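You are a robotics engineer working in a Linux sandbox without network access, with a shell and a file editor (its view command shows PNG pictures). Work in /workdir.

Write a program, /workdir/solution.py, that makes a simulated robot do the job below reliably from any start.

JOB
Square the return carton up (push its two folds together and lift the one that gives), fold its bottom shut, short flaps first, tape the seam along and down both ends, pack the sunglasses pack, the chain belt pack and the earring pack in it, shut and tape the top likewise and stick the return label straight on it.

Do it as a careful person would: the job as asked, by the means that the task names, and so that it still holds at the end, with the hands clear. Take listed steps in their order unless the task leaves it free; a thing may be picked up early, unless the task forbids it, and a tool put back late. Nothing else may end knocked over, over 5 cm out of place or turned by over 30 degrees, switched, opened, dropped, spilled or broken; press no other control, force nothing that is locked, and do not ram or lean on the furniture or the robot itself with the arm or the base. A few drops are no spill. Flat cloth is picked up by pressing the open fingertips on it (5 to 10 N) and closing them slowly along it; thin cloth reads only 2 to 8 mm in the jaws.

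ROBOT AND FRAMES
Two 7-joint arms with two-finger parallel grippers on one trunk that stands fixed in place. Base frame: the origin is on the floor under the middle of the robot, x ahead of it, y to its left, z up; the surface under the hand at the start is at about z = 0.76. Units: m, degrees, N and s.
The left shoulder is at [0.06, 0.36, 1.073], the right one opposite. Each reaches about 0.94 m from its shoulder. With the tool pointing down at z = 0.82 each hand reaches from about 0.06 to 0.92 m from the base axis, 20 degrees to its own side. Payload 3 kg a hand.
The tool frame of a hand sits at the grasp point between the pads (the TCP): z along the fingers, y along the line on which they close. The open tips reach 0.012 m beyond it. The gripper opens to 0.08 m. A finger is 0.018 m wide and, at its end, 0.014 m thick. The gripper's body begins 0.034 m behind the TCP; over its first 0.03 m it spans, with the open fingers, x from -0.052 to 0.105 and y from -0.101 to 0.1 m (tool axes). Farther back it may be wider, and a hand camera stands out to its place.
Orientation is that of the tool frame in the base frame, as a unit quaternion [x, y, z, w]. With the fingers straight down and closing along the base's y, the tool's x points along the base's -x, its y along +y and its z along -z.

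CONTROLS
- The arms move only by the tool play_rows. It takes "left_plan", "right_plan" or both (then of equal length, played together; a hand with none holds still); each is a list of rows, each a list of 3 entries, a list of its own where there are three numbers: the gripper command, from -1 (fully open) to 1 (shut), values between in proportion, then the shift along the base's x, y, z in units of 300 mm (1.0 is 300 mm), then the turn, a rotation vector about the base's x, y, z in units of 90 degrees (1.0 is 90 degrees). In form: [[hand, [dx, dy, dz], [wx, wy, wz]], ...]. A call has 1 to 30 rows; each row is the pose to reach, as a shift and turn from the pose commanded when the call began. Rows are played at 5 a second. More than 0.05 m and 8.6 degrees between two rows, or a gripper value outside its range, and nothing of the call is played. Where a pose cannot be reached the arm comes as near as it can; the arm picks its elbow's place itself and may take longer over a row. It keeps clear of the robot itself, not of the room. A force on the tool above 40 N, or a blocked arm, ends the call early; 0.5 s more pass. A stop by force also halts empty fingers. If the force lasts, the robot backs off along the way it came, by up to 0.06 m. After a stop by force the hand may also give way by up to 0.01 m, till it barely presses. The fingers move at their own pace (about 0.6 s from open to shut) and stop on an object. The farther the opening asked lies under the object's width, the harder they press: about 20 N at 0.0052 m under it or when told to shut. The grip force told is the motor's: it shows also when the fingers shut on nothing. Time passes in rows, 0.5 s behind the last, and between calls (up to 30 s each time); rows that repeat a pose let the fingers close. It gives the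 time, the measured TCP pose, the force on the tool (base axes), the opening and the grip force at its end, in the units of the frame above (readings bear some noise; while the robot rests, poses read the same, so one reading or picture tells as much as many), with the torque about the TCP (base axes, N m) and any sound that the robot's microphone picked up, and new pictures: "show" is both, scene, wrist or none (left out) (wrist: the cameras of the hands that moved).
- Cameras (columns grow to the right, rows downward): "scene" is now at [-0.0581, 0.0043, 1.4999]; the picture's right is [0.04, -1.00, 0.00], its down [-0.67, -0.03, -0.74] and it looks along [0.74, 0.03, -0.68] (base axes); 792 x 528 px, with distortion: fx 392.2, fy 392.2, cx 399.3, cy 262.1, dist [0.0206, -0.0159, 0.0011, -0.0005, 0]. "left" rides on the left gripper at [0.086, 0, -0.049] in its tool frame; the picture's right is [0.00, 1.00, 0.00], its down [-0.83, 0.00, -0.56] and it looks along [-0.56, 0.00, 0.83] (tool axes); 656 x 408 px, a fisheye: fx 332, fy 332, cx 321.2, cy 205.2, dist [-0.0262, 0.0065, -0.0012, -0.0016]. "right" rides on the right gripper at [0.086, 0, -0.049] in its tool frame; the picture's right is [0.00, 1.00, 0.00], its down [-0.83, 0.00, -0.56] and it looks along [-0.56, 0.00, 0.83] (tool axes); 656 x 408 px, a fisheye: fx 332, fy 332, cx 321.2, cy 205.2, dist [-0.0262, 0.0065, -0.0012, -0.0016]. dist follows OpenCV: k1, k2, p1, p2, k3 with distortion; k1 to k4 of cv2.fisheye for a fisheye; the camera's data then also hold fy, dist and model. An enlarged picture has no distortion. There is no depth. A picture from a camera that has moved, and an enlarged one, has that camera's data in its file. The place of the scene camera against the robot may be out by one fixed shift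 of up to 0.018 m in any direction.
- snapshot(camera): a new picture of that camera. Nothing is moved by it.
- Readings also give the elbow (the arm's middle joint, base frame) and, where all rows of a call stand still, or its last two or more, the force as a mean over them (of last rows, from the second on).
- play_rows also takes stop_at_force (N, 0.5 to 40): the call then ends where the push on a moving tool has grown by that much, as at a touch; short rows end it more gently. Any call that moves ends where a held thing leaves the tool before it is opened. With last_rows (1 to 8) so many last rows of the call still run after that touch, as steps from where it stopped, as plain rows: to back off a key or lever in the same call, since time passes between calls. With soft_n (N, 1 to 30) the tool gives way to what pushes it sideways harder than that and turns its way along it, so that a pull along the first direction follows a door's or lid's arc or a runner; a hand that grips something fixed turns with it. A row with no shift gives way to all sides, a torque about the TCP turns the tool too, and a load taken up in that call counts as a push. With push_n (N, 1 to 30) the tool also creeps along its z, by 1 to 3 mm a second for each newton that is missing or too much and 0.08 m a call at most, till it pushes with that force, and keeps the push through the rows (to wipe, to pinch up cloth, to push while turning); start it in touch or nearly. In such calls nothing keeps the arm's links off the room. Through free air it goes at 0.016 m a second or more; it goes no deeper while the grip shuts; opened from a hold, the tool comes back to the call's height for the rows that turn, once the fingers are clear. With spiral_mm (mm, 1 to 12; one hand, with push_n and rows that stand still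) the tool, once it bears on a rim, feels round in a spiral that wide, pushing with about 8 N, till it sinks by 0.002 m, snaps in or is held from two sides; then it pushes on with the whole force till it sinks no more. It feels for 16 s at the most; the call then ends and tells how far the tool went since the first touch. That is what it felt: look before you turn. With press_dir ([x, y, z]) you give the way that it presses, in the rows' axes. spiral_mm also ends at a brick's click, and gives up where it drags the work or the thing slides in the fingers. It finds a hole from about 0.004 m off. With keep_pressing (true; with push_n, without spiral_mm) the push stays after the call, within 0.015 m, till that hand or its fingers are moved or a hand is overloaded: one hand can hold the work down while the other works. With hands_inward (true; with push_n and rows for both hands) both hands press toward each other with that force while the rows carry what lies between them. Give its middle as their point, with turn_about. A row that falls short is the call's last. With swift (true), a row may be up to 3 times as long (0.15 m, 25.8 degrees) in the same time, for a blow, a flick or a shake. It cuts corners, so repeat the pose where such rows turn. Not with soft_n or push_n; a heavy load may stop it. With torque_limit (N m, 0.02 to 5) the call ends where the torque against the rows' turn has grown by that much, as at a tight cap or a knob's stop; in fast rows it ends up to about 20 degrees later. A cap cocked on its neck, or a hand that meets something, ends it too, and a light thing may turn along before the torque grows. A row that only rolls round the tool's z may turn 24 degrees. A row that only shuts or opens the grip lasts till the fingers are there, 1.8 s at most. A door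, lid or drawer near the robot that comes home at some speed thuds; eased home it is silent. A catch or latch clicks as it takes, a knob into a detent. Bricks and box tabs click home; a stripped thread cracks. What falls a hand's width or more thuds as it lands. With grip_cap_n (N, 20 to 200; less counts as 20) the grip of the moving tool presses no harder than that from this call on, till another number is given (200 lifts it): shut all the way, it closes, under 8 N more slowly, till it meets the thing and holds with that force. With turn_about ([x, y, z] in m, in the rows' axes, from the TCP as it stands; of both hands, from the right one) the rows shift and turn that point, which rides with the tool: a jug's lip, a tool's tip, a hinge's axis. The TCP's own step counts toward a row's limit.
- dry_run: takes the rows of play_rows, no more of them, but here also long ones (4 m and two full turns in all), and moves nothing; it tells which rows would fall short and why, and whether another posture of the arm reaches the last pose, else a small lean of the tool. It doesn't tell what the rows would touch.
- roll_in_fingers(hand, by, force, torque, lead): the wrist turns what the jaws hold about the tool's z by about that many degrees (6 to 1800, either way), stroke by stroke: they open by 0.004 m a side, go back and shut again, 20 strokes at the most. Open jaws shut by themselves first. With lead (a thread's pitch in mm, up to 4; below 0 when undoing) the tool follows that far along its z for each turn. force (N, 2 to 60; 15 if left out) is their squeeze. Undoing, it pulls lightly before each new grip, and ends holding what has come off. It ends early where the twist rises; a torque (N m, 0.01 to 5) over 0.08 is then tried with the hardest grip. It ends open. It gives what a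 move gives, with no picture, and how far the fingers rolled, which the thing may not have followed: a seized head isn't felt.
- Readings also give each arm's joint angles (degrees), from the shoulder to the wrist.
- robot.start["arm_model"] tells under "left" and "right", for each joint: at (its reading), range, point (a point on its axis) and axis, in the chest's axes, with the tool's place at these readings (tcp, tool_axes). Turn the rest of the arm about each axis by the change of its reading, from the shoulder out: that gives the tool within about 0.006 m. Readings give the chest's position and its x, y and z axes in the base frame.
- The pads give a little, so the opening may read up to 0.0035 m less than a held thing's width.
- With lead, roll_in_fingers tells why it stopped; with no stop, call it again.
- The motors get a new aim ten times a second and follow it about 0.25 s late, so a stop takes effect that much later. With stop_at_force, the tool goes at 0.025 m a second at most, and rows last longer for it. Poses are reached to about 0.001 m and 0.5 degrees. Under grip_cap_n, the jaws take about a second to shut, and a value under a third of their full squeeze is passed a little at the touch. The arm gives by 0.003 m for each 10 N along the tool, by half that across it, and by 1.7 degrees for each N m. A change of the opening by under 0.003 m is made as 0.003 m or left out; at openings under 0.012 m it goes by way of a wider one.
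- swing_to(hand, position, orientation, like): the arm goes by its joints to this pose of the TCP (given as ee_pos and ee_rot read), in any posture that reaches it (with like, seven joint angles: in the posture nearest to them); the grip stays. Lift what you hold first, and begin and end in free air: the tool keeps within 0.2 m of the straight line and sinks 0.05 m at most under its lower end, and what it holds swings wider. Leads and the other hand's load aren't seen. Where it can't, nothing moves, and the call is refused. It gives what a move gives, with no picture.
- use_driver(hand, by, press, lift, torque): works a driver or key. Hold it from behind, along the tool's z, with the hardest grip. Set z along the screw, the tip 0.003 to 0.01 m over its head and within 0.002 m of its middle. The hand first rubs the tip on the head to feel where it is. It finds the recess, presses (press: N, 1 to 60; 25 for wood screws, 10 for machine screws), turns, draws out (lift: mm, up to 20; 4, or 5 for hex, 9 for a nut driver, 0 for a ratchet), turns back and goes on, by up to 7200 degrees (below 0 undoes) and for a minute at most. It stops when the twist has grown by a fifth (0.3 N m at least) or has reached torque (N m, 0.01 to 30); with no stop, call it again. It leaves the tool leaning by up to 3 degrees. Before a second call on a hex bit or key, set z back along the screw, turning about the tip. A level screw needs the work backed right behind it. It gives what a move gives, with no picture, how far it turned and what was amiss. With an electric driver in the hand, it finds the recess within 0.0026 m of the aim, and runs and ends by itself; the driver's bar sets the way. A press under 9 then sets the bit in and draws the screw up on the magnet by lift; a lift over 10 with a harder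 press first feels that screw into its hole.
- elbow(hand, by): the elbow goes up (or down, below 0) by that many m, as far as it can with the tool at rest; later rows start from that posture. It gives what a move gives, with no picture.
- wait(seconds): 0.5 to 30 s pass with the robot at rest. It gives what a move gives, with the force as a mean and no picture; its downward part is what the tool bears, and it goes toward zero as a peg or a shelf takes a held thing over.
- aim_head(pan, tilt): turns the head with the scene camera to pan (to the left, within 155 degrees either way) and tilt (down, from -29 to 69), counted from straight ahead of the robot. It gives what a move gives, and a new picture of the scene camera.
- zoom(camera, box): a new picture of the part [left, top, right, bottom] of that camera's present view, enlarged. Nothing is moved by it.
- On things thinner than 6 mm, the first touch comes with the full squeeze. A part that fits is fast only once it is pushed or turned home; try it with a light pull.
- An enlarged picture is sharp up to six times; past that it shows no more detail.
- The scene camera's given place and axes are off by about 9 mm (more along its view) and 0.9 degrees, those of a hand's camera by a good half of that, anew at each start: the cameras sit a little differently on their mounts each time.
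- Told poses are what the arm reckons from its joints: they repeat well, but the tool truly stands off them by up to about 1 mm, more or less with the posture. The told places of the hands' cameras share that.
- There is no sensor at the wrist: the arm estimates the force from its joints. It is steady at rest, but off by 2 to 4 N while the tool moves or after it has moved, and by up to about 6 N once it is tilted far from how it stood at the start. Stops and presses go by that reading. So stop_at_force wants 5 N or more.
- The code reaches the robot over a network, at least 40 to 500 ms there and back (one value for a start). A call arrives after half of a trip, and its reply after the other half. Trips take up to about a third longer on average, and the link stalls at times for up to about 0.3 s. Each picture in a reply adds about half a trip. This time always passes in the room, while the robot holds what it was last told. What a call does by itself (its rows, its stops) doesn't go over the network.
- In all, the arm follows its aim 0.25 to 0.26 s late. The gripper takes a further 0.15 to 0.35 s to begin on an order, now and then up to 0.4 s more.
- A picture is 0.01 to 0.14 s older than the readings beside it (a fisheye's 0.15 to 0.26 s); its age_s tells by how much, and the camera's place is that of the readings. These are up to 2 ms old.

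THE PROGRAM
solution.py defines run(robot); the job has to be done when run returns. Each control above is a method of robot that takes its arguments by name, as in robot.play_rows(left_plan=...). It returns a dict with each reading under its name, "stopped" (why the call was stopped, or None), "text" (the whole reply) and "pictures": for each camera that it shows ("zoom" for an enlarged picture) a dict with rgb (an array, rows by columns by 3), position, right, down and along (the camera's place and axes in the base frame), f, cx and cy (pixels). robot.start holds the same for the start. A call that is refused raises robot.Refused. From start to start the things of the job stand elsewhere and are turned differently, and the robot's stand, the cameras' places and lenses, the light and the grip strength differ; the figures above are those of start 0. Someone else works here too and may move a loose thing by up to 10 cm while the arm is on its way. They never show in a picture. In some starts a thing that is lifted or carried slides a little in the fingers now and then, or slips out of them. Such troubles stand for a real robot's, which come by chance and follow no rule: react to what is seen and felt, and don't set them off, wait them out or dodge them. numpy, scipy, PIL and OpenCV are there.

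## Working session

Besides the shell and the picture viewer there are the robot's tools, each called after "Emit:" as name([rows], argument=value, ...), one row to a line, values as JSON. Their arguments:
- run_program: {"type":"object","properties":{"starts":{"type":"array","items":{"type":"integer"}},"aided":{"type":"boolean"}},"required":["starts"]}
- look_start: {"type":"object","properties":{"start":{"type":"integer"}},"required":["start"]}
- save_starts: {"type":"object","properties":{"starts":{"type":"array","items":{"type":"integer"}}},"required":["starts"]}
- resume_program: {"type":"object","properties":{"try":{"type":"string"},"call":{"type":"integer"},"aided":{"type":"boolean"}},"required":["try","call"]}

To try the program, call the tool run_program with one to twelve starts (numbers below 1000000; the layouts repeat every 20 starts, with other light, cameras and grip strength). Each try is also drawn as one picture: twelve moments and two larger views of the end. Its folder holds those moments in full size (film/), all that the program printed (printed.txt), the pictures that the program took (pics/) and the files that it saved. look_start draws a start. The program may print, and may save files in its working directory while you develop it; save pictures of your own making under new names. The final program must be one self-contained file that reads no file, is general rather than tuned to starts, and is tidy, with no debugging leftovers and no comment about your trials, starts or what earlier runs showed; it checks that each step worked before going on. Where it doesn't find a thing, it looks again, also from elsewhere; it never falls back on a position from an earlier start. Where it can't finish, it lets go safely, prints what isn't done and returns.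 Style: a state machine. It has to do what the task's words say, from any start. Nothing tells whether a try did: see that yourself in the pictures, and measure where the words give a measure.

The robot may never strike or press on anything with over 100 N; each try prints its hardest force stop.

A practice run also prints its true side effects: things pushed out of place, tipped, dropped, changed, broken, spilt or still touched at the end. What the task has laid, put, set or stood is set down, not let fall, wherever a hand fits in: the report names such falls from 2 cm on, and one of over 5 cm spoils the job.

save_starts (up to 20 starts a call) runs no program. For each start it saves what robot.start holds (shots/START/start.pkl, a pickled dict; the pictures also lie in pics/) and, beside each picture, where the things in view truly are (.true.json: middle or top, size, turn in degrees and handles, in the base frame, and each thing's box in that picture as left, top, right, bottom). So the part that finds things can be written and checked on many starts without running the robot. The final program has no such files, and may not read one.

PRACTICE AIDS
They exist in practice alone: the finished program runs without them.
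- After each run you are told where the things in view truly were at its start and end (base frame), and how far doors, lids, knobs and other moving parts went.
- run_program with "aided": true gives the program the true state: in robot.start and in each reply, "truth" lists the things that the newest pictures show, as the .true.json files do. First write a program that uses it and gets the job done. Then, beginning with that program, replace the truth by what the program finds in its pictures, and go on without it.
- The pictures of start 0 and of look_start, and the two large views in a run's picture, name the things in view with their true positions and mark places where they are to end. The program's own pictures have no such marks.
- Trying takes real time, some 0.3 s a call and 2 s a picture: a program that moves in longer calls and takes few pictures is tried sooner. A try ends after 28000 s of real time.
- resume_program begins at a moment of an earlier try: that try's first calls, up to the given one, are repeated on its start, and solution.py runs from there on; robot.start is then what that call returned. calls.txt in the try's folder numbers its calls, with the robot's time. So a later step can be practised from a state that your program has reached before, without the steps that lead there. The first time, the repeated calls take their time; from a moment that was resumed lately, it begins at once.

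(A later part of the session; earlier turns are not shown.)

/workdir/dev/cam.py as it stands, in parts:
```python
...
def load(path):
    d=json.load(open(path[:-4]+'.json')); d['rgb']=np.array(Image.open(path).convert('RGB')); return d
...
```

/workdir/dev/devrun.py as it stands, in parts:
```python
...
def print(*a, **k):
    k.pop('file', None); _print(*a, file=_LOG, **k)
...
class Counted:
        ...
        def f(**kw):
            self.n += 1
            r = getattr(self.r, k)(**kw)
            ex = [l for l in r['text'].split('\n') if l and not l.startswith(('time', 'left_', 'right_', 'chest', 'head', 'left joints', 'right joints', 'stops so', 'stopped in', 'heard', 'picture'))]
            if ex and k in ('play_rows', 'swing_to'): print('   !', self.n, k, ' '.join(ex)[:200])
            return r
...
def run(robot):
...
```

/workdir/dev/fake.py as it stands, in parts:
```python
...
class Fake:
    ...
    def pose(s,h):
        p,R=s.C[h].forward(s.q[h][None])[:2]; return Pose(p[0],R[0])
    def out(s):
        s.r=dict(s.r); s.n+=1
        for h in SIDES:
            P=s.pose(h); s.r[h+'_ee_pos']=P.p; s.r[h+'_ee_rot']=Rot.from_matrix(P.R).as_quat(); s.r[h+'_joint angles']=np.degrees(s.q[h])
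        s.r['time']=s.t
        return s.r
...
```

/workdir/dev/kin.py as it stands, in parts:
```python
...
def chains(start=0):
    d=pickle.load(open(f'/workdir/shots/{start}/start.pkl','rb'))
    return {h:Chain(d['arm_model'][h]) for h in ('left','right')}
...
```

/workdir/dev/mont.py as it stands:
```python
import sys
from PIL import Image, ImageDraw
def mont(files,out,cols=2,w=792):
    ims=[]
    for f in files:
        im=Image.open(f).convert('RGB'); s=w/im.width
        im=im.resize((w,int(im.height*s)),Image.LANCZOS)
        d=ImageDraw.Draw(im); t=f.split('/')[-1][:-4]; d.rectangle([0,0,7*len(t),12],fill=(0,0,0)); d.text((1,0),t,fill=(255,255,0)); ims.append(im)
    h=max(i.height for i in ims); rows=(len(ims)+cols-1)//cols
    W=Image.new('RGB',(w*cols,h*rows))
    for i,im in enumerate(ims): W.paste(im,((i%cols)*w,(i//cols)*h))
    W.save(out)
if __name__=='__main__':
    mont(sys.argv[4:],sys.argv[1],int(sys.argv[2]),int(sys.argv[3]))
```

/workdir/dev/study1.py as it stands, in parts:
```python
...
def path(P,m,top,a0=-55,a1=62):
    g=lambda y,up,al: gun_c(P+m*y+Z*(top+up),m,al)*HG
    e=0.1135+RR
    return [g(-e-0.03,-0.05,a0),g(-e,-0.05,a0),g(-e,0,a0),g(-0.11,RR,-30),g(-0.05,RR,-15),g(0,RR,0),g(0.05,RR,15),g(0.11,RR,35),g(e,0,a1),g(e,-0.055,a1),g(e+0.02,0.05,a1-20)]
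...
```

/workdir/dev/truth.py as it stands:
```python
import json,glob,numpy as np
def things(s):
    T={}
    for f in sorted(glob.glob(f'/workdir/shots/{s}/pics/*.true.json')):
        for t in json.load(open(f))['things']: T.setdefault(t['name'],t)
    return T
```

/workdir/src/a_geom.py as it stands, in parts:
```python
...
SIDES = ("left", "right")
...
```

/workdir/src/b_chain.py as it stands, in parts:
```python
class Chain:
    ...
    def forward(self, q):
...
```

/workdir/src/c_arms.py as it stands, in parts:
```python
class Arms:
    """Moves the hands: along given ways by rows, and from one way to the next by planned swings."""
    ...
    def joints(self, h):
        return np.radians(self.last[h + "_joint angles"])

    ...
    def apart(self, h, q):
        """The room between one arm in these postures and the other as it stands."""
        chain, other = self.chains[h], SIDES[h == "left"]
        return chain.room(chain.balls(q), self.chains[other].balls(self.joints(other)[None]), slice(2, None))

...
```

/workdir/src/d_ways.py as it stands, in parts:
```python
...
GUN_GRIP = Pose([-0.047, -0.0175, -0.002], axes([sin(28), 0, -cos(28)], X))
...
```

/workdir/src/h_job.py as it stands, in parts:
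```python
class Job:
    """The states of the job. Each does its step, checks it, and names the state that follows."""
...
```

```bash
cd /workdir; for s in 4 0 3 13; do echo "#### $s"; grep -v "^  File\|^    [a-z].*(.*)$\|\^\^\|Traceback" runs/044_start$s/log.txt | cut -c1-170 | tail -n +8; done
```

```text
#### 4
    see earring [0.537 0.192] -2 tilt 0 
== make_room call 11 t=3.7 rt=24
== square call 11 t=3.7 rt=24
    see flat carton [ 0.572 -0.249] -93 tilt 0 off [0. 0.] 0.0 
  sq t=20.4 | l F[-1.1 2.3 -0.1] o80.0 | r F[0.1 0.8 0.8] o80.0
  sq t=22.1 | l F[-0.9 1.5 -0.5] o80.0 | r F[-1.0 0.4 1.0] o80.0
  sq t=24.9 | l F[0.2 10.9 2.4] o80.0 | r F[-1.6 -8.5 -0.4] o80.0
  sq t=35.1 | l F[0.8 4.1 0.1] o24.8 | r F[-1.0 -3.6 1.4] o24.8
  stood t=41.9 | l F[0.1 1.2 0.4] o25.0 | r F[-0.9 -0.4 1.5] o24.8
    see carton [ 0.55  -0.199] 71 tilt 90 off [-13.  -0.] -3.0 z 0.891 LW=87
== fold_short call 27 t=44.2 rt=101
    see carton [ 0.55  -0.199] 71 tilt 90 off [0. 0.] 0.0 z 0.891 LW=87
    see carton [ 0.55  -0.198] 71 tilt 90 off [0. 1.] 0.0 z 0.891 LW=87 Lb=53 Rb=57
== fold_long call 46 t=85.7 rt=160
    see carton [ 0.55  -0.198] 71 tilt 90 off [0. 0.] 0.0 z 0.891 LW=87 Lb=53 Rb=57
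  held t=108.6 | l F[-1.4 2.5 3.0] o3.4 | r F[0.9 1.7 4.9] o73.3
  first t=111.8 | l F[-0.9 0.1 2.7] o3.4 | r F[1.6 1.6 4.7] o73.5
  second t=133.5 | l F[-0.9 -0.1 2.2] o3.4 | r F[0.0 -0.5 1.4] o3.6
  both t=136.8 | l F[2.6 -0.6 1.4] o3.4 | r F[-3.5 0.5 1.6] o3.4
  creased t=145.6 | l F[-0.6 0.7 5.4] o0.0 | r F[-0.2 -0.3 5.6] o0.0
    see carton [ 0.549 -0.199] 68 tilt 90 off [-1. -0.] -3.0 z 0.891 Bb=41 Fb=41 LW=90 Lb=86 Rb=86
    see carton [ 0.549 -0.199] 68 tilt 90 off [0. 0.] 0.0 z 0.891 Bb=41 Fb=41 LW=90 Lb=86 Rb=86
  clamp t=165.0 | l F[2.4 7.2 1.2] o70.1 | r F[-4.3 -8.0 0.2] o70.5
  carried t=167.9 | l F[-1.6 8.1 4.2] o70.1 | r F[1.5 -7.6 -0.3] o70.5
    see carton [ 0.564 -0.2  ] 112 tilt 90 off [ 1. -1.] 0.0 z 0.891 Bb=39 Fb=39 LW=90 Lb=86 Rb=86
== tape call 89 t=171.4 rt=352
    see carton [ 0.564 -0.2  ] 112 tilt 90 off [0. 0.] 0.0 z 0.891 Bb=39 Fb=39 LW=90 Lb=86 Rb=86
  straddle t=189.6 | l F[-0.2 -1.3 10.8] o28.2 | r F[-1.4 -0.5 -2.2] o70.3
      front [  0.  82. 131.] yaw 0 tilt 90 Bb=90 Fb=90 LW=90 Lb=90 Rb=90
    see gun [ 0.654 -0.563] 19 tilt 0 off [-6.  4.] 0.4 
  gun t=209.0 | l F[0.3 -1.4 10.6] o28.3 | r F[-0.5 1.0 5.0] o22.0
   ! 112 swing_to stopped (right hand): the held thing left the tool; the commanded pose is now the measured one
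<run_path>.Trouble: stopped (right hand): the held thing left the tool; the commanded pose is now the measured one
  failed t=216.3 | l F[1.2 -0.9 6.2] o28.5 | r F[-1.7 -1.6 1.4] o0.0
#### 0
    see earring [0.68  0.278] 128 tilt 0 
== make_room call 11 t=3.7 rt=21
    see flat carton [ 0.685 -0.169] -103 tilt 0 off [0. 0.] 0.0 
  drag t=19.7 | l F[-2.7 2.2 7.3] o0.0 | r F[-5.9 1.8 8.5] o0.0
  dragged t=21.7 | l F[2.3 2.1 6.1] o0.0 | r F[-0.6 2.9 9.2] o0.0
    see flat carton [ 0.676 -0.198] -96 tilt 0 off [1. 1.] -1.0 
   room 0.017188370572355963
== square call 24 t=23.2 rt=57
    see flat carton [ 0.676 -0.198] -96 tilt 0 off [0. 0.] 0.0 
  sq t=31.7 | l F[0.5 -0.2 1.0] o80.0 | r F[-0.7 -0.1 0.2] o79.6
  sq t=33.2 | l F[-0.4 -0.1 1.0] o80.0 | r F[-1.2 0.8 -0.1] o79.6
  sq t=35.8 | l F[0.6 9.1 1.4] o80.0 | r F[-1.9 -5.9 -0.7] o80.0
  sq t=46.0 | l F[1.0 3.1 1.2] o24.6 | r F[1.6 0.2 -0.6] o24.8
  stood t=52.6 | l F[-0.3 3.1 2.7] o24.6 | r F[2.5 0.3 0.8] o24.8
    see carton [ 0.625 -0.12 ] 70 tilt 90 off [-15.  -1.] -4.0 z 0.891 LW=87
== fold_short call 40 t=54.8 rt=127
    see carton [ 0.625 -0.12 ] 70 tilt 90 off [0. 0.] 0.0 z 0.891 LW=87
    see carton [ 0.624 -0.121] 69 tilt 90 off [-1. -1.] -1.0 z 0.891 LW=87 Lb=54 Rb=54
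== fold_long call 54 t=76.2 rt=167
    see carton [ 0.624 -0.121] 69 tilt 90 off [0. 0.] 0.0 z 0.891 LW=87 Lb=54 Rb=54
  held t=95.8 | l F[1.0 2.7 2.8] o3.4 | r F[0.8 -0.4 4.4] o72.7
  first t=98.8 | l F[-1.8 1.9 0.7] o3.4 | r F[1.3 -0.2 4.1] o72.9
  second t=115.7 | l F[-0.3 0.8 1.7] o3.6 | r F[3.0 2.9 2.3] o3.8
  both t=119.0 | l F[1.9 0.7 2.3] o3.4 | r F[-0.8 3.8 0.6] o3.4
  creased t=127.1 | l F[2.0 1.7 5.2] o0.0 | r F[0.3 0.5 5.1] o0.0
    see carton [ 0.623 -0.12 ] 66 tilt 90 off [-1.  0.] -3.0 z 0.891 Bb=40 Fb=40 LW=90 Lb=86 Rb=86
    see carton [ 0.623 -0.12 ] 66 tilt 90 off [0. 0.] 0.0 z 0.891 Bb=40 Fb=40 LW=90 Lb=86 Rb=86
  clamp t=143.7 | l F[3.6 8.9 2.8] o69.7 | r F[-1.7 -5.3 -0.3] o69.5
  carried t=146.5 | l F[-4.3 9.1 3.7] o69.9 | r F[5.4 -8.0 -0.4] o69.9
    see carton [ 0.641 -0.119] 112 tilt 90 off [1. 0.] 0.0 z 0.891 Bb=38 Fb=38 LW=90 Lb=86 Rb=86
== tape call 93 t=149.8 rt=338
    see carton [ 0.641 -0.119] 112 tilt 90 off [0. 0.] 0.0 z 0.891 Bb=38 Fb=38 LW=90 Lb=86 Rb=86
  straddle t=164.8 | l F[0.8 3.3 12.0] o27.1 | r F[1.2 0.2 -0.5] o69.5
      front [  1.  80. 131.] yaw 0 tilt 90 Bb=90 Fb=90 LW=90 Lb=90 Rb=90
    see gun [ 0.763 -0.501] 15 tilt 0 off [-6. -2.] 0.7 
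  gun t=175.9 | l F[0.4 2.9 11.9] o27.3 | r F[-3.5 2.3 4.3] o22.1
    see carton [ 0.641 -0.118] 112 tilt 90 off [0. 1.] 0.0 z 0.891 Bb=90 Fb=90 LW=90 Lb=90 Rb=90
  wall t=188.5 | l F[-0.5 3.9 12.3] o27.3 | r F[3.6 -4.3 -3.0] o22.7
  leg t=191.5 | l F[-0.4 3.6 12.2] o27.3 | r F[1.5 -1.3 -3.8] o23.1 rip, rip
  corner t=196.2 | l F[0.5 2.7 11.7] o27.3 | r F[1.5 -0.1 2.0] o22.3 rip, rip
  top t=201.2 | l F[-0.4 3.6 12.2] o27.3 | r F[0.2 0.2 0.8] o22.3 rip, rip, rip, rip
  cut t=204.2 | l F[-0.6 4.0 11.8] o27.3 | r F[1.7 2.3 -3.4] o22.1 snap
  laid t=213.4 | l F[-0.1 3.3 12.1] o27.3 | r F[-1.1 1.7 -3.4] o22.1
  taped t=218.5 | l F[0.5 1.5 -0.3] o27.5 | r F[-2.0 1.3 0.2] o50.0
      front [  0.  82. 131.] yaw 0 tilt 90 Bb=90 Fb=90 LW=90 Lb=90 Rb=90
    see carton [ 0.641 -0.118] 112 tilt 90 off [0. 0.] 0.0 z 0.891 Bb=90 Fb=90 LW=90 Lb=90 Rb=90
  clamp t=237.6 | l F[1.2 9.0 0.9] o50.4 | r F[-1.8 -7.9 -0.2] o50.8
   ! 142 play_rows left hand out of reach, approached as far as the arm can: row 19 (row 19: the arm would meet the other arm; short by 0.008 m and 4.0 degrees)
  carried t=243.0 | l F[-13.1 6.2 1.0] o51.7 | r F[11.9 -6.4 1.5] o47.3
   ! 143 play_rows left hand out of reach, approached as far as the arm can: row 1 (row 1: the arm would meet the other arm; short by 0.005 m and 2.0 degrees)
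    self.carry(lambda: {h: both_rolls([on(h, 0, 0.035).shifted(Z * 0.07), on(h, 0, 0.035), on(h, 0, 0.008),
                                       *(on(h, s, -0.004) for s in np.linspace(0, 1, 17)), on(h, 1, 0.02),
                                       on(h, 1, 0.03).shifted(Z * 0.07)]) for h in SIDES}, goal)
<run_path>.Trouble: stopped in row 2 (left hand): the held thing left the tool; the commanded pose is now the measured one
  failed t=245.1 | l F[-3.6 2.4 1.5] o49.8 | r F[1.5 -1.8 0.4] o49.8
#### 3
    see earring [0.441 0.248] 150 tilt 0 
== make_room call 11 t=4.4 rt=18
    see flat carton [ 0.477 -0.216] -64 tilt 0 off [0. 0.] 0.0 
  drag t=21.1 | l F[-0.9 5.8 10.9] o0.0 | r F[-1.0 -2.4 16.5] o0.0
  dragged t=23.7 | l F[2.2 0.6 9.3] o0.0 | r F[7.0 -2.2 15.9] o0.0
    see flat carton [ 0.467 -0.206] -89 tilt 0 off [ 0. -0.] 0.0 
   room 0.029067499398933598
== square call 27 t=25.1 rt=59
   ! 34 play_rows right hand out of reach, approached as far as the arm can: row 1 (row 1: the arm would meet the other arm; short by 0.017 m and 3.0 degrees)
Refused: it found no way there; nothing moved

During handling of the above exception, another exception occurred:

<run_path>.Trouble: the right hand fell short
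  failed t=33.4 | l F[1.2 0.8 0.8] o0.0 | r F[0.8 0.2 -1.3] o0.0
#### 13
    see earring [0.448 0.212] 15 tilt 0 
== make_room call 11 t=4.8 rt=25
    see flat carton [ 0.592 -0.19 ] -84 tilt 0 off [0. 0.] 0.0 
  drag t=28.1 | l F[-1.9 2.2 7.1] o0.0 | r F[-4.5 -1.9 14.7] o0.0
  dragged t=31.5 | l F[-0.1 0.3 6.5] o0.0 | r F[5.3 0.1 13.6] o0.0
    see flat carton [ 0.564 -0.199] -110 tilt 0 off [1. 0.] 0.0 
   room 0.02493556433955515
== square call 27 t=33.2 rt=70
    see flat carton [ 0.564 -0.199] -110 tilt 0 off [0. 0.] 0.0 
  sq t=59.7 | l F[0.1 0.7 0.0] o79.6 | r F[0.4 -1.6 0.9] o79.9
  sq t=61.4 | l F[-1.5 -0.7 0.8] o79.6 | r F[-0.9 -0.8 2.7] o79.9
  sq t=64.1 | l F[1.4 8.6 -2.1] o79.9 | r F[-3.6 -7.7 -0.2] o79.9
  sq t=74.5 | l F[-0.1 4.5 -0.2] o24.8 | r F[-3.2 -3.3 -0.2] o24.5
  stood t=81.2 | l F[1.3 4.9 -2.1] o24.8 | r F[-3.2 -2.4 1.1] o24.5
    see carton [ 0.562 -0.138] 71 tilt 90 off [-13.   1.] -3.0 z 0.891 LW=87
== fold_short call 49 t=83.5 rt=166
    see carton [ 0.562 -0.138] 71 tilt 90 off [0. 0.] 0.0 z 0.891 LW=87
    see carton [ 0.561 -0.139] 70 tilt 90 off [-0. -1.] -1.0 z 0.891 LW=87 Lb=55 Rb=54
== fold_long call 62 t=105.5 rt=205
    see carton [ 0.561 -0.139] 70 tilt 90 off [0. 0.] 0.0 z 0.891 LW=87 Lb=55 Rb=54
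  held t=127.2 | l F[-0.1 2.0 0.7] o3.4 | r F[-0.7 0.4 5.4] o72.8
  first t=130.2 | l F[-2.7 2.7 1.0] o3.1 | r F[1.1 0.9 4.6] o72.8
  second t=150.2 | l F[-3.1 2.0 -0.5] o3.4 | r F[-1.6 1.5 0.3] o3.4
  both t=153.4 | l F[0.0 1.8 0.0] o3.4 | r F[-1.8 1.2 0.6] o3.4
  creased t=161.8 | l F[0.4 3.5 3.7] o0.0 | r F[-2.4 -0.2 4.2] o0.0
    see carton [ 0.561 -0.138] 68 tilt 90 off [-1.  2.] -2.0 z 0.891 Bb=40 Fb=41 LW=90 Lb=86 Rb=86
    see carton [ 0.561 -0.138] 68 tilt 90 off [0. 0.] 0.0 z 0.891 Bb=40 Fb=41 LW=90 Lb=86 Rb=86
  clamp t=180.4 | l F[1.1 9.9 1.6] o70.0 | r F[-3.9 -8.0 -0.4] o70.0
  carried t=183.3 | l F[0.0 9.3 0.8] o70.0 | r F[1.5 -7.4 2.0] o70.4
    see carton [ 0.575 -0.14 ] 112 tilt 90 off [0. 0.] 0.0 z 0.891 Bb=38 Fb=38 LW=90 Lb=86 Rb=86
== tape call 102 t=186.6 rt=400
    see carton [ 0.575 -0.14 ] 112 tilt 90 off [0. 0.] 0.0 z 0.891 Bb=38 Fb=38 LW=90 Lb=86 Rb=86
  straddle t=200.4 | l F[-0.5 2.9 8.3] o27.9 | r F[-2.5 -1.4 1.2] o70.0
      front [  1.  80. 131.] yaw 0 tilt 90 Bb=90 Fb=90 LW=90 Lb=90 Rb=90
    see gun [ 0.598 -0.523] 14 tilt 0 off [ 6. -1.] 0.1 
  gun t=218.0 | l F[0.8 2.2 8.7] o27.9 | r F[-0.3 1.9 7.3] o22.1
    see carton [ 0.576 -0.139] 112 tilt 90 off [1. 1.] 0.0 z 0.891 Bb=90 Fb=90 LW=90 Lb=90 Rb=90
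  wall t=239.2 | l F[-0.1 5.2 9.3] o27.9 | r F[1.1 -9.8 -4.3] o22.1
  leg t=242.2 | l F[0.1 6.0 8.9] o27.9 | r F[0.2 -6.5 -5.0] o22.1 rip, rip
  corner t=247.1 | l F[1.9 3.8 7.9] o27.9 | r F[-1.1 -1.1 1.0] o22.1 rip
  top t=252.1 | l F[0.9 4.3 8.9] o27.9 | r F[-0.8 -0.3 2.3] o22.1 rip, rip, rip, rip
  cut t=255.1 | l F[0.6 4.6 8.7] o27.9 | r F[-2.9 -1.3 -5.0] o22.1 snap
  laid t=270.5 | l F[1.5 2.7 8.8] o28.2 | r F[0.1 -0.7 -4.4] o22.1
  taped t=275.8 | l F[0.8 1.2 -0.5] o28.2 | r F[-1.1 1.4 -0.5] o50.0
      front [  0.  82. 131.] yaw 0 tilt 90 Bb=90 Fb=90 LW=90 Lb=90 Rb=90
    see carton [ 0.576 -0.139] 112 tilt 90 off [0. 0.] 0.0 z 0.891 Bb=90 Fb=90 LW=90 Lb=90 Rb=90
  clamp t=292.5 | l F[1.8 17.7 1.6] o46.9 | r F[-5.9 -16.3 3.2] o51.0
    self.carry(lambda: {h: both_rolls([on(h, 0, 0.035).shifted(Z * 0.07), on(h, 0, 0.035), on(h, 0, 0.008),
                                       *(on(h, s, -0.004) for s in np.linspace(0, 1, 17)), on(h, 1, 0.02),
                                       on(h, 1, 0.03).shifted(Z * 0.07)]) for h in SIDES}, goal)
<run_path>.Trouble: stopped in row 6 (right hand): the held thing left the tool; the commanded pose is now the measured one
  failed t=294.9 | l F[-0.4 1.9 0.3] o50.0 | r F[-2.2 -1.2 0.0] o50.3
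```

```bash
cd /workdir && sed -n 26,36p runs/044_start3/calls.txt | cut -c1-330; sed -n 108,113p runs/044_start4/calls.txt | cut -c1-300; ls runs/044_start4/film; python3 dev/mont.py /tmp/m.png 2 660 $(ls runs/044_start4/film/* | tail -2) $(ls runs/044_start3/film/* | tail -2)
```

```text
26 25.2 s snapshot
27 25.3 s snapshot
28 28.6 s swing_to
29 29.8 s swing_to
30 32.5 s swing_to
31 33.4 s play_rows
108 206.9 s play_rows
109 209.0 s play_rows
110 211.3 s play_rows
111 214.4 s swing_to
112 216.3 s swing_to
00_0s.png
01_7s.png
02_9s.png
03_30s.png
04_49s.png
05_69s.png
06_92s.png
07_112s.png
08_133s.png
09_158s.png
10_190s.png
11_217s.png
```

View /tmp/m.png

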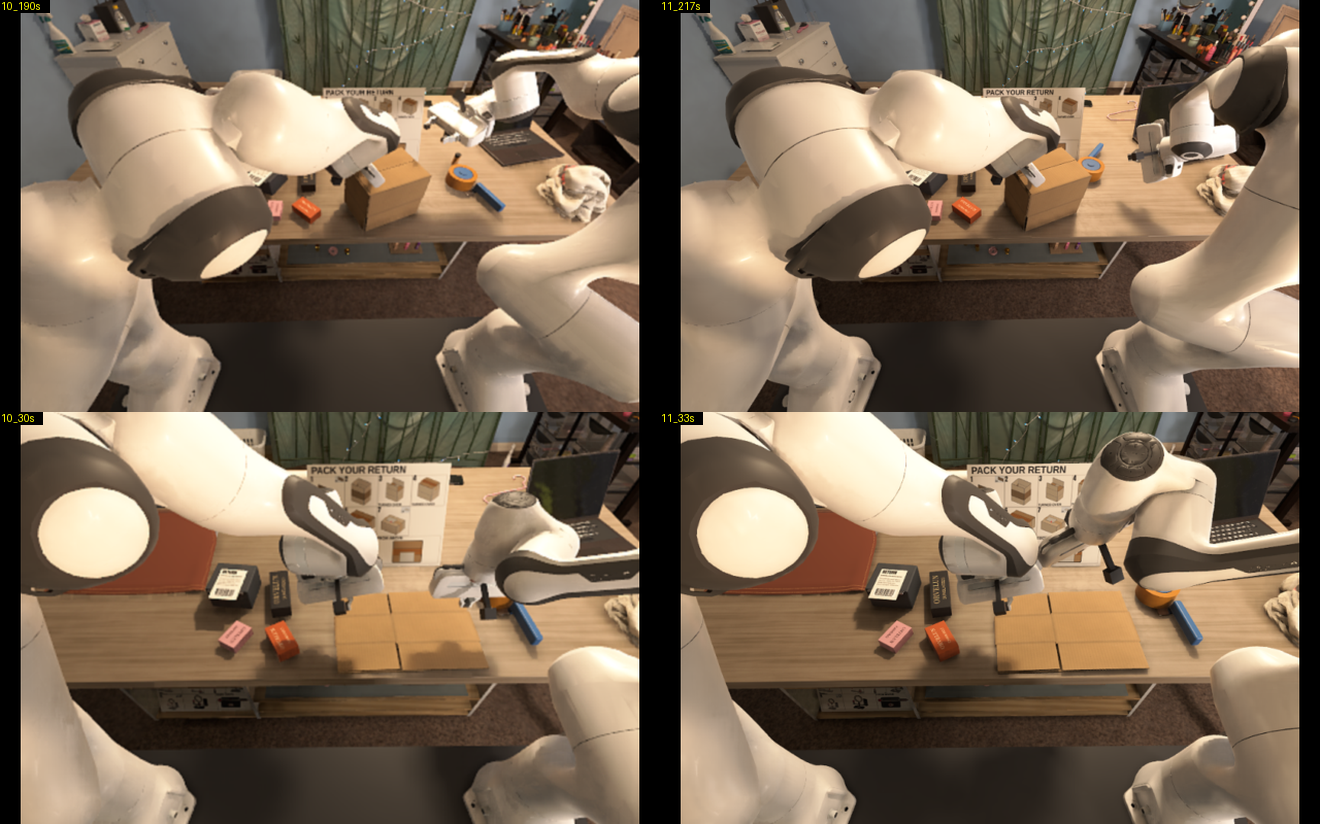

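```bash
cd /workdir && cat > dev/study18.py <<'EOF'
import sys; sys.path.insert(0,'/workdir/dev')
from fake import *
import fake
np.set_printoptions(linewidth=200,suppress=True,precision=2)
def go(n,stop,when):
    fake.N=n; R=Fake(n); job=Job(R); state='survey'; sw=Arms.swing
    def swing(self,h,posture,splits=2):
        if splits==2 and state==when:
            q=np.linspace(self.joints(h),posture,7); Rm=self.chains[h].forward(q)[1]
            print(n,h,np.degrees(posture).round(),'apart',self.apart(h,q), *(['g',(GUN_GRIP.R@Rm.transpose(0,2,1)@-Z).round(1).tolist()] if self.load[h] else []))
        return sw(self,h,posture,splits)
    Arms.swing=swing
    while True:
        s0=state; state=getattr(job,state)()
        if s0==stop: break
    Arms.swing=sw
go(3,'square','square'); go(4,'tape','tape')
EOF
OMP_NUM_THREADS=1 python3 dev/study18.py | cut -c1-260
```

```text
   room 0.024480567229697256
3 left [ 88.  -4. -41. 139.  21.  38.  52.] apart [0.05 0.06 0.07 0.08 0.1  0.11 0.13]
3 left [ 83.  13. -33. 139.  47.  31.  31.] apart [0.13 0.12 0.11 0.1  0.1  0.1  0.1 ]
3 right [ 70.  18. -69. 140.  44.  49. -55.] apart [0.1  0.12 0.13 0.14 0.14 0.14 0.15]
4 left [ 98.  -4. -50. 123.  52.  17. -66.] apart [0.29 0.28 0.28 0.27 0.27 0.28 0.27]
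4 left [ 90.  16. -46. 115.  88.  25. -93.] apart [0.27 0.27 0.25 0.24 0.23 0.22 0.21]
4 right [-21.  19.   2.  98.  54. 116.  49.] apart [0.21 0.21 0.22 0.22 0.22 0.22 0.23]
4 right [ 55.  13. -81. 132.  57.  39.  93.] apart [0.23 0.23 0.24 0.27 0.27 0.26 0.26]
4 right [ 30.  34. -58. 122.  81.  45.  78.] apart [0.26 0.24 0.23 0.22 0.21 0.2  0.2 ]
4 right [-51.  21.  25. 114.  84.  60. -73.] apart [0.21 0.24 0.28 0.3  0.32 0.32 0.34] g [[-0.0, 0.0, -1.0], [-0.1, 0.1, -1.0], [-0.2, 0.3, -1.0], [-0.2, 0.5, -0.8], [-0.0, 0.8, -0.6], [0.2, 0.9, -0.3], [0.6, 0.8, -0.0]]
4 right [ 31.  33. -59. 123.  80.  45.  79.] apart [0.24 0.25 0.26 0.29 0.29 0.25 0.2 ] g [[0.7, 0.7, -0.0], [0.3, 0.9, -0.2], [-0.0, 0.9, -0.5], [-0.3, 0.6, -0.7], [-0.3, 0.3, -0.9], [-0.2, 0.1, -1.0], [-0.0, 0.0, -1.0]]
4 left [ 97. -24. -44. 111.  -8.  53. -15.] apart [0.2  0.19 0.15 0.13 0.13 0.15 0.18]
4 left [-42.  47. 110.  87. -30.  94. -50.] apart [0.18 0.11 0.1  0.07 0.11 0.19 0.32]
4 left [-26.  65.  83.  94. -49.  69. -52.] apart [0.32 0.33 0.33 0.34 0.35 0.35 0.36]
4 right [ 110.   26. -117.  142.   52.   57.   72.] apart [0.36 0.34 0.34 0.31 0.27 0.24 0.22]
4 right [ 71. -69. -74. 152. -59.  60. -21.] apart [0.05 0.14 0.18 0.18 0.14 0.1  0.05]
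4 left [-14.  68.  79.  75. -48.  76. -63.] apart [0.05 0.05 0.07 0.11 0.16 0.22 0.28]
```

```bash
cd /workdir && cat > dev/replay.py <<'EOF'
"""offline replay of one state of a run in the kinematic fake"""
import sys,glob; sys.path.insert(0,'/workdir/dev')
from fake import *
import fake
np.set_printoptions(linewidth=200,suppress=True,precision=2)
def undump(path):
    class U(pickle.Unpickler):
        def persistent_load(self, pid):
            o = object.__new__(getattr(fake,pid[0])); o.__dict__.update(pid[1]); return o
    return U(open(path, 'rb')).load()
def load(run,n):
    s=int(run.split('start')[1]); fake.N=s; R=Fake(s); d0=f'/workdir/runs/{run}/'
    state,d,a,e,_=undump(d0+f'state_{n}.pkl')
    k=min((f for f in glob.glob(d0+'look_*.pkl')),key=lambda f:abs(int(f[-7:-4])-n)); last=pickle.load(open(k,'rb'))['last']
    for h in SIDES: R.q[h]=np.radians(last[h+'_joint angles']); R.cmd[h]=R.pose(h)
    R.start={**R.start,**R.out()}; job=Job(R); job.__dict__.update(d); job.arms.__dict__.update(a); job.eyes.at=job.at
    return job,state,R
if __name__=='__main__':
    job,state,R=load(sys.argv[1],int(sys.argv[2])); sw=Arms.swing
    def swing(self,h,posture,splits=2):
        if splits==2:
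            q=np.linspace(self.joints(h),posture,9); Rm=self.chains[h].forward(q)[1]
            print(h,np.degrees(q[0]).round(),np.degrees(posture).round(),'apart',self.apart(h,q), *(['g',(GUN_GRIP.R@Rm.transpose(0,2,1)@-Z).round(1).tolist()] if self.load[h] else []))
        return sw(self,h,posture,splits)
    Arms.swing=swing
    getattr(job,state)()
EOF
OMP_NUM_THREADS=1 python3 dev/replay.py 044_start3 27 | cut -c1-260;  OMP_NUM_THREADS=1 python3 dev/replay.py 044_start4 89 | cut -c1-330 | head -8
```

```text
left [ 16.  27.  32. 118. -22.  40.  63.] [ 52.   4. -12. 129.  23.  51.  25.] apart [0.05 0.06 0.07 0.09 0.1  0.11 0.12 0.14 0.16]
left [ 52.   4. -12. 129.  23.  51.  25.] [ 50.  21.  -8. 122.  30.  42.  18.] apart [0.16 0.15 0.14 0.13 0.12 0.11 0.11 0.1  0.1 ]
right [-92.  52.  87. 149. -70.  57.  48.] [-96.  41. 158. 158. -72.  70.  42.] apart [0.1  0.07 0.05 0.04 0.06 0.06 0.05 0.06 0.07]
right [-96.  41. 158. 158. -72.  70.  42.] [ 13.  80. -14. 166.  53.  72. -66.] apart [0.07 0.09 0.07 0.07 0.08 0.14 0.18 0.18 0.15]
right [ 13.  80. -14. 166.  53.  72. -66.] [  95.   55. -116.  168.   47.   95.  -83.] apart [0.15 0.13 0.12 0.12 0.12 0.12 0.12 0.15 0.18]
right [  95.   55. -116.  168.   47.   95.  -83.] [ 86.  45. -90. 147.  72.  67. -58.] apart [0.18 0.18 0.18 0.18 0.18 0.18 0.18 0.17 0.15]
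left [-15.   5.  54. 133. 132.  37.  30.] [ 97.  -4. -49. 122.  53.  17. -66.] apart [0.3  0.29 0.28 0.27 0.27 0.27 0.27 0.27 0.27]
left [ 97.  -4. -49. 122.  53.  17. -66.] [ 89.  16. -45. 115.  88.  25. -93.] apart [0.27 0.27 0.26 0.25 0.24 0.23 0.23 0.22 0.21]
right [-54.  41.  48.  95.  34.  97.  56.] [-64.  28.  54. 100.  41. 105.  59.] apart [0.21 0.21 0.22 0.22 0.22 0.22 0.22 0.23 0.23]
right [-64.  28.  54. 100.  41. 105.  59.] [ 52.  15. -79. 130.  59.  40.  93.] apart [0.23 0.2  0.2  0.21 0.24 0.26 0.27 0.25 0.25]
right [ 52.  15. -79. 130.  59.  40.  93.] [ 30.  35. -58. 121.  81.  45.  79.] apart [0.25 0.24 0.23 0.22 0.21 0.21 0.2  0.2  0.2 ]
right [ 31.  32. -60. 122.  78.  45.  81.] [-51.  22.  25. 114.  84.  60. -72.] apart [0.21 0.23 0.26 0.28 0.3  0.31 0.32 0.33 0.34] g [[-0.0, 0.0, -1.0], [-0.0, 0.0, -1.0], [-0.1, 0.2, -1.0], [-0.2, 0.3, -0.9], [-0.2, 0.5, -0.8], [-0.1, 0.7, -0.7], [0.1, 0.9, -0.5], [0.3, 0.9, -0.2], [0.6, 0.8, -0.0]]
right [-43. -12.  28. 130.  92.  56. -64.] [ 31.  34. -59. 121.  80.  45.  80.] apart [0.24 0.25 0.26 0.27 0.29 0.3  0.27 0.24 0.2 ] g [[0.7, 0.7, -0.0], [0.4, 0.9, -0.2], [0.1, 0.9, -0.4], [-0.1, 0.8, -0.6], [-0.3, 0.6, -0.7], [-0.3, 0.4, -0.9], [-0.2, 0.2, -1.0], [-0.1, 0.0, -1.0], [-0.0, 0.0, -1.0]]
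left [ 92.  25. -50. 112.  64.  32. -69.] [ 97. -24. -44. 110.  -8.  53. -15.] apart [0.2  0.19 0.16 0.14 0.13 0.13 0.14 0.16 0.18]
```

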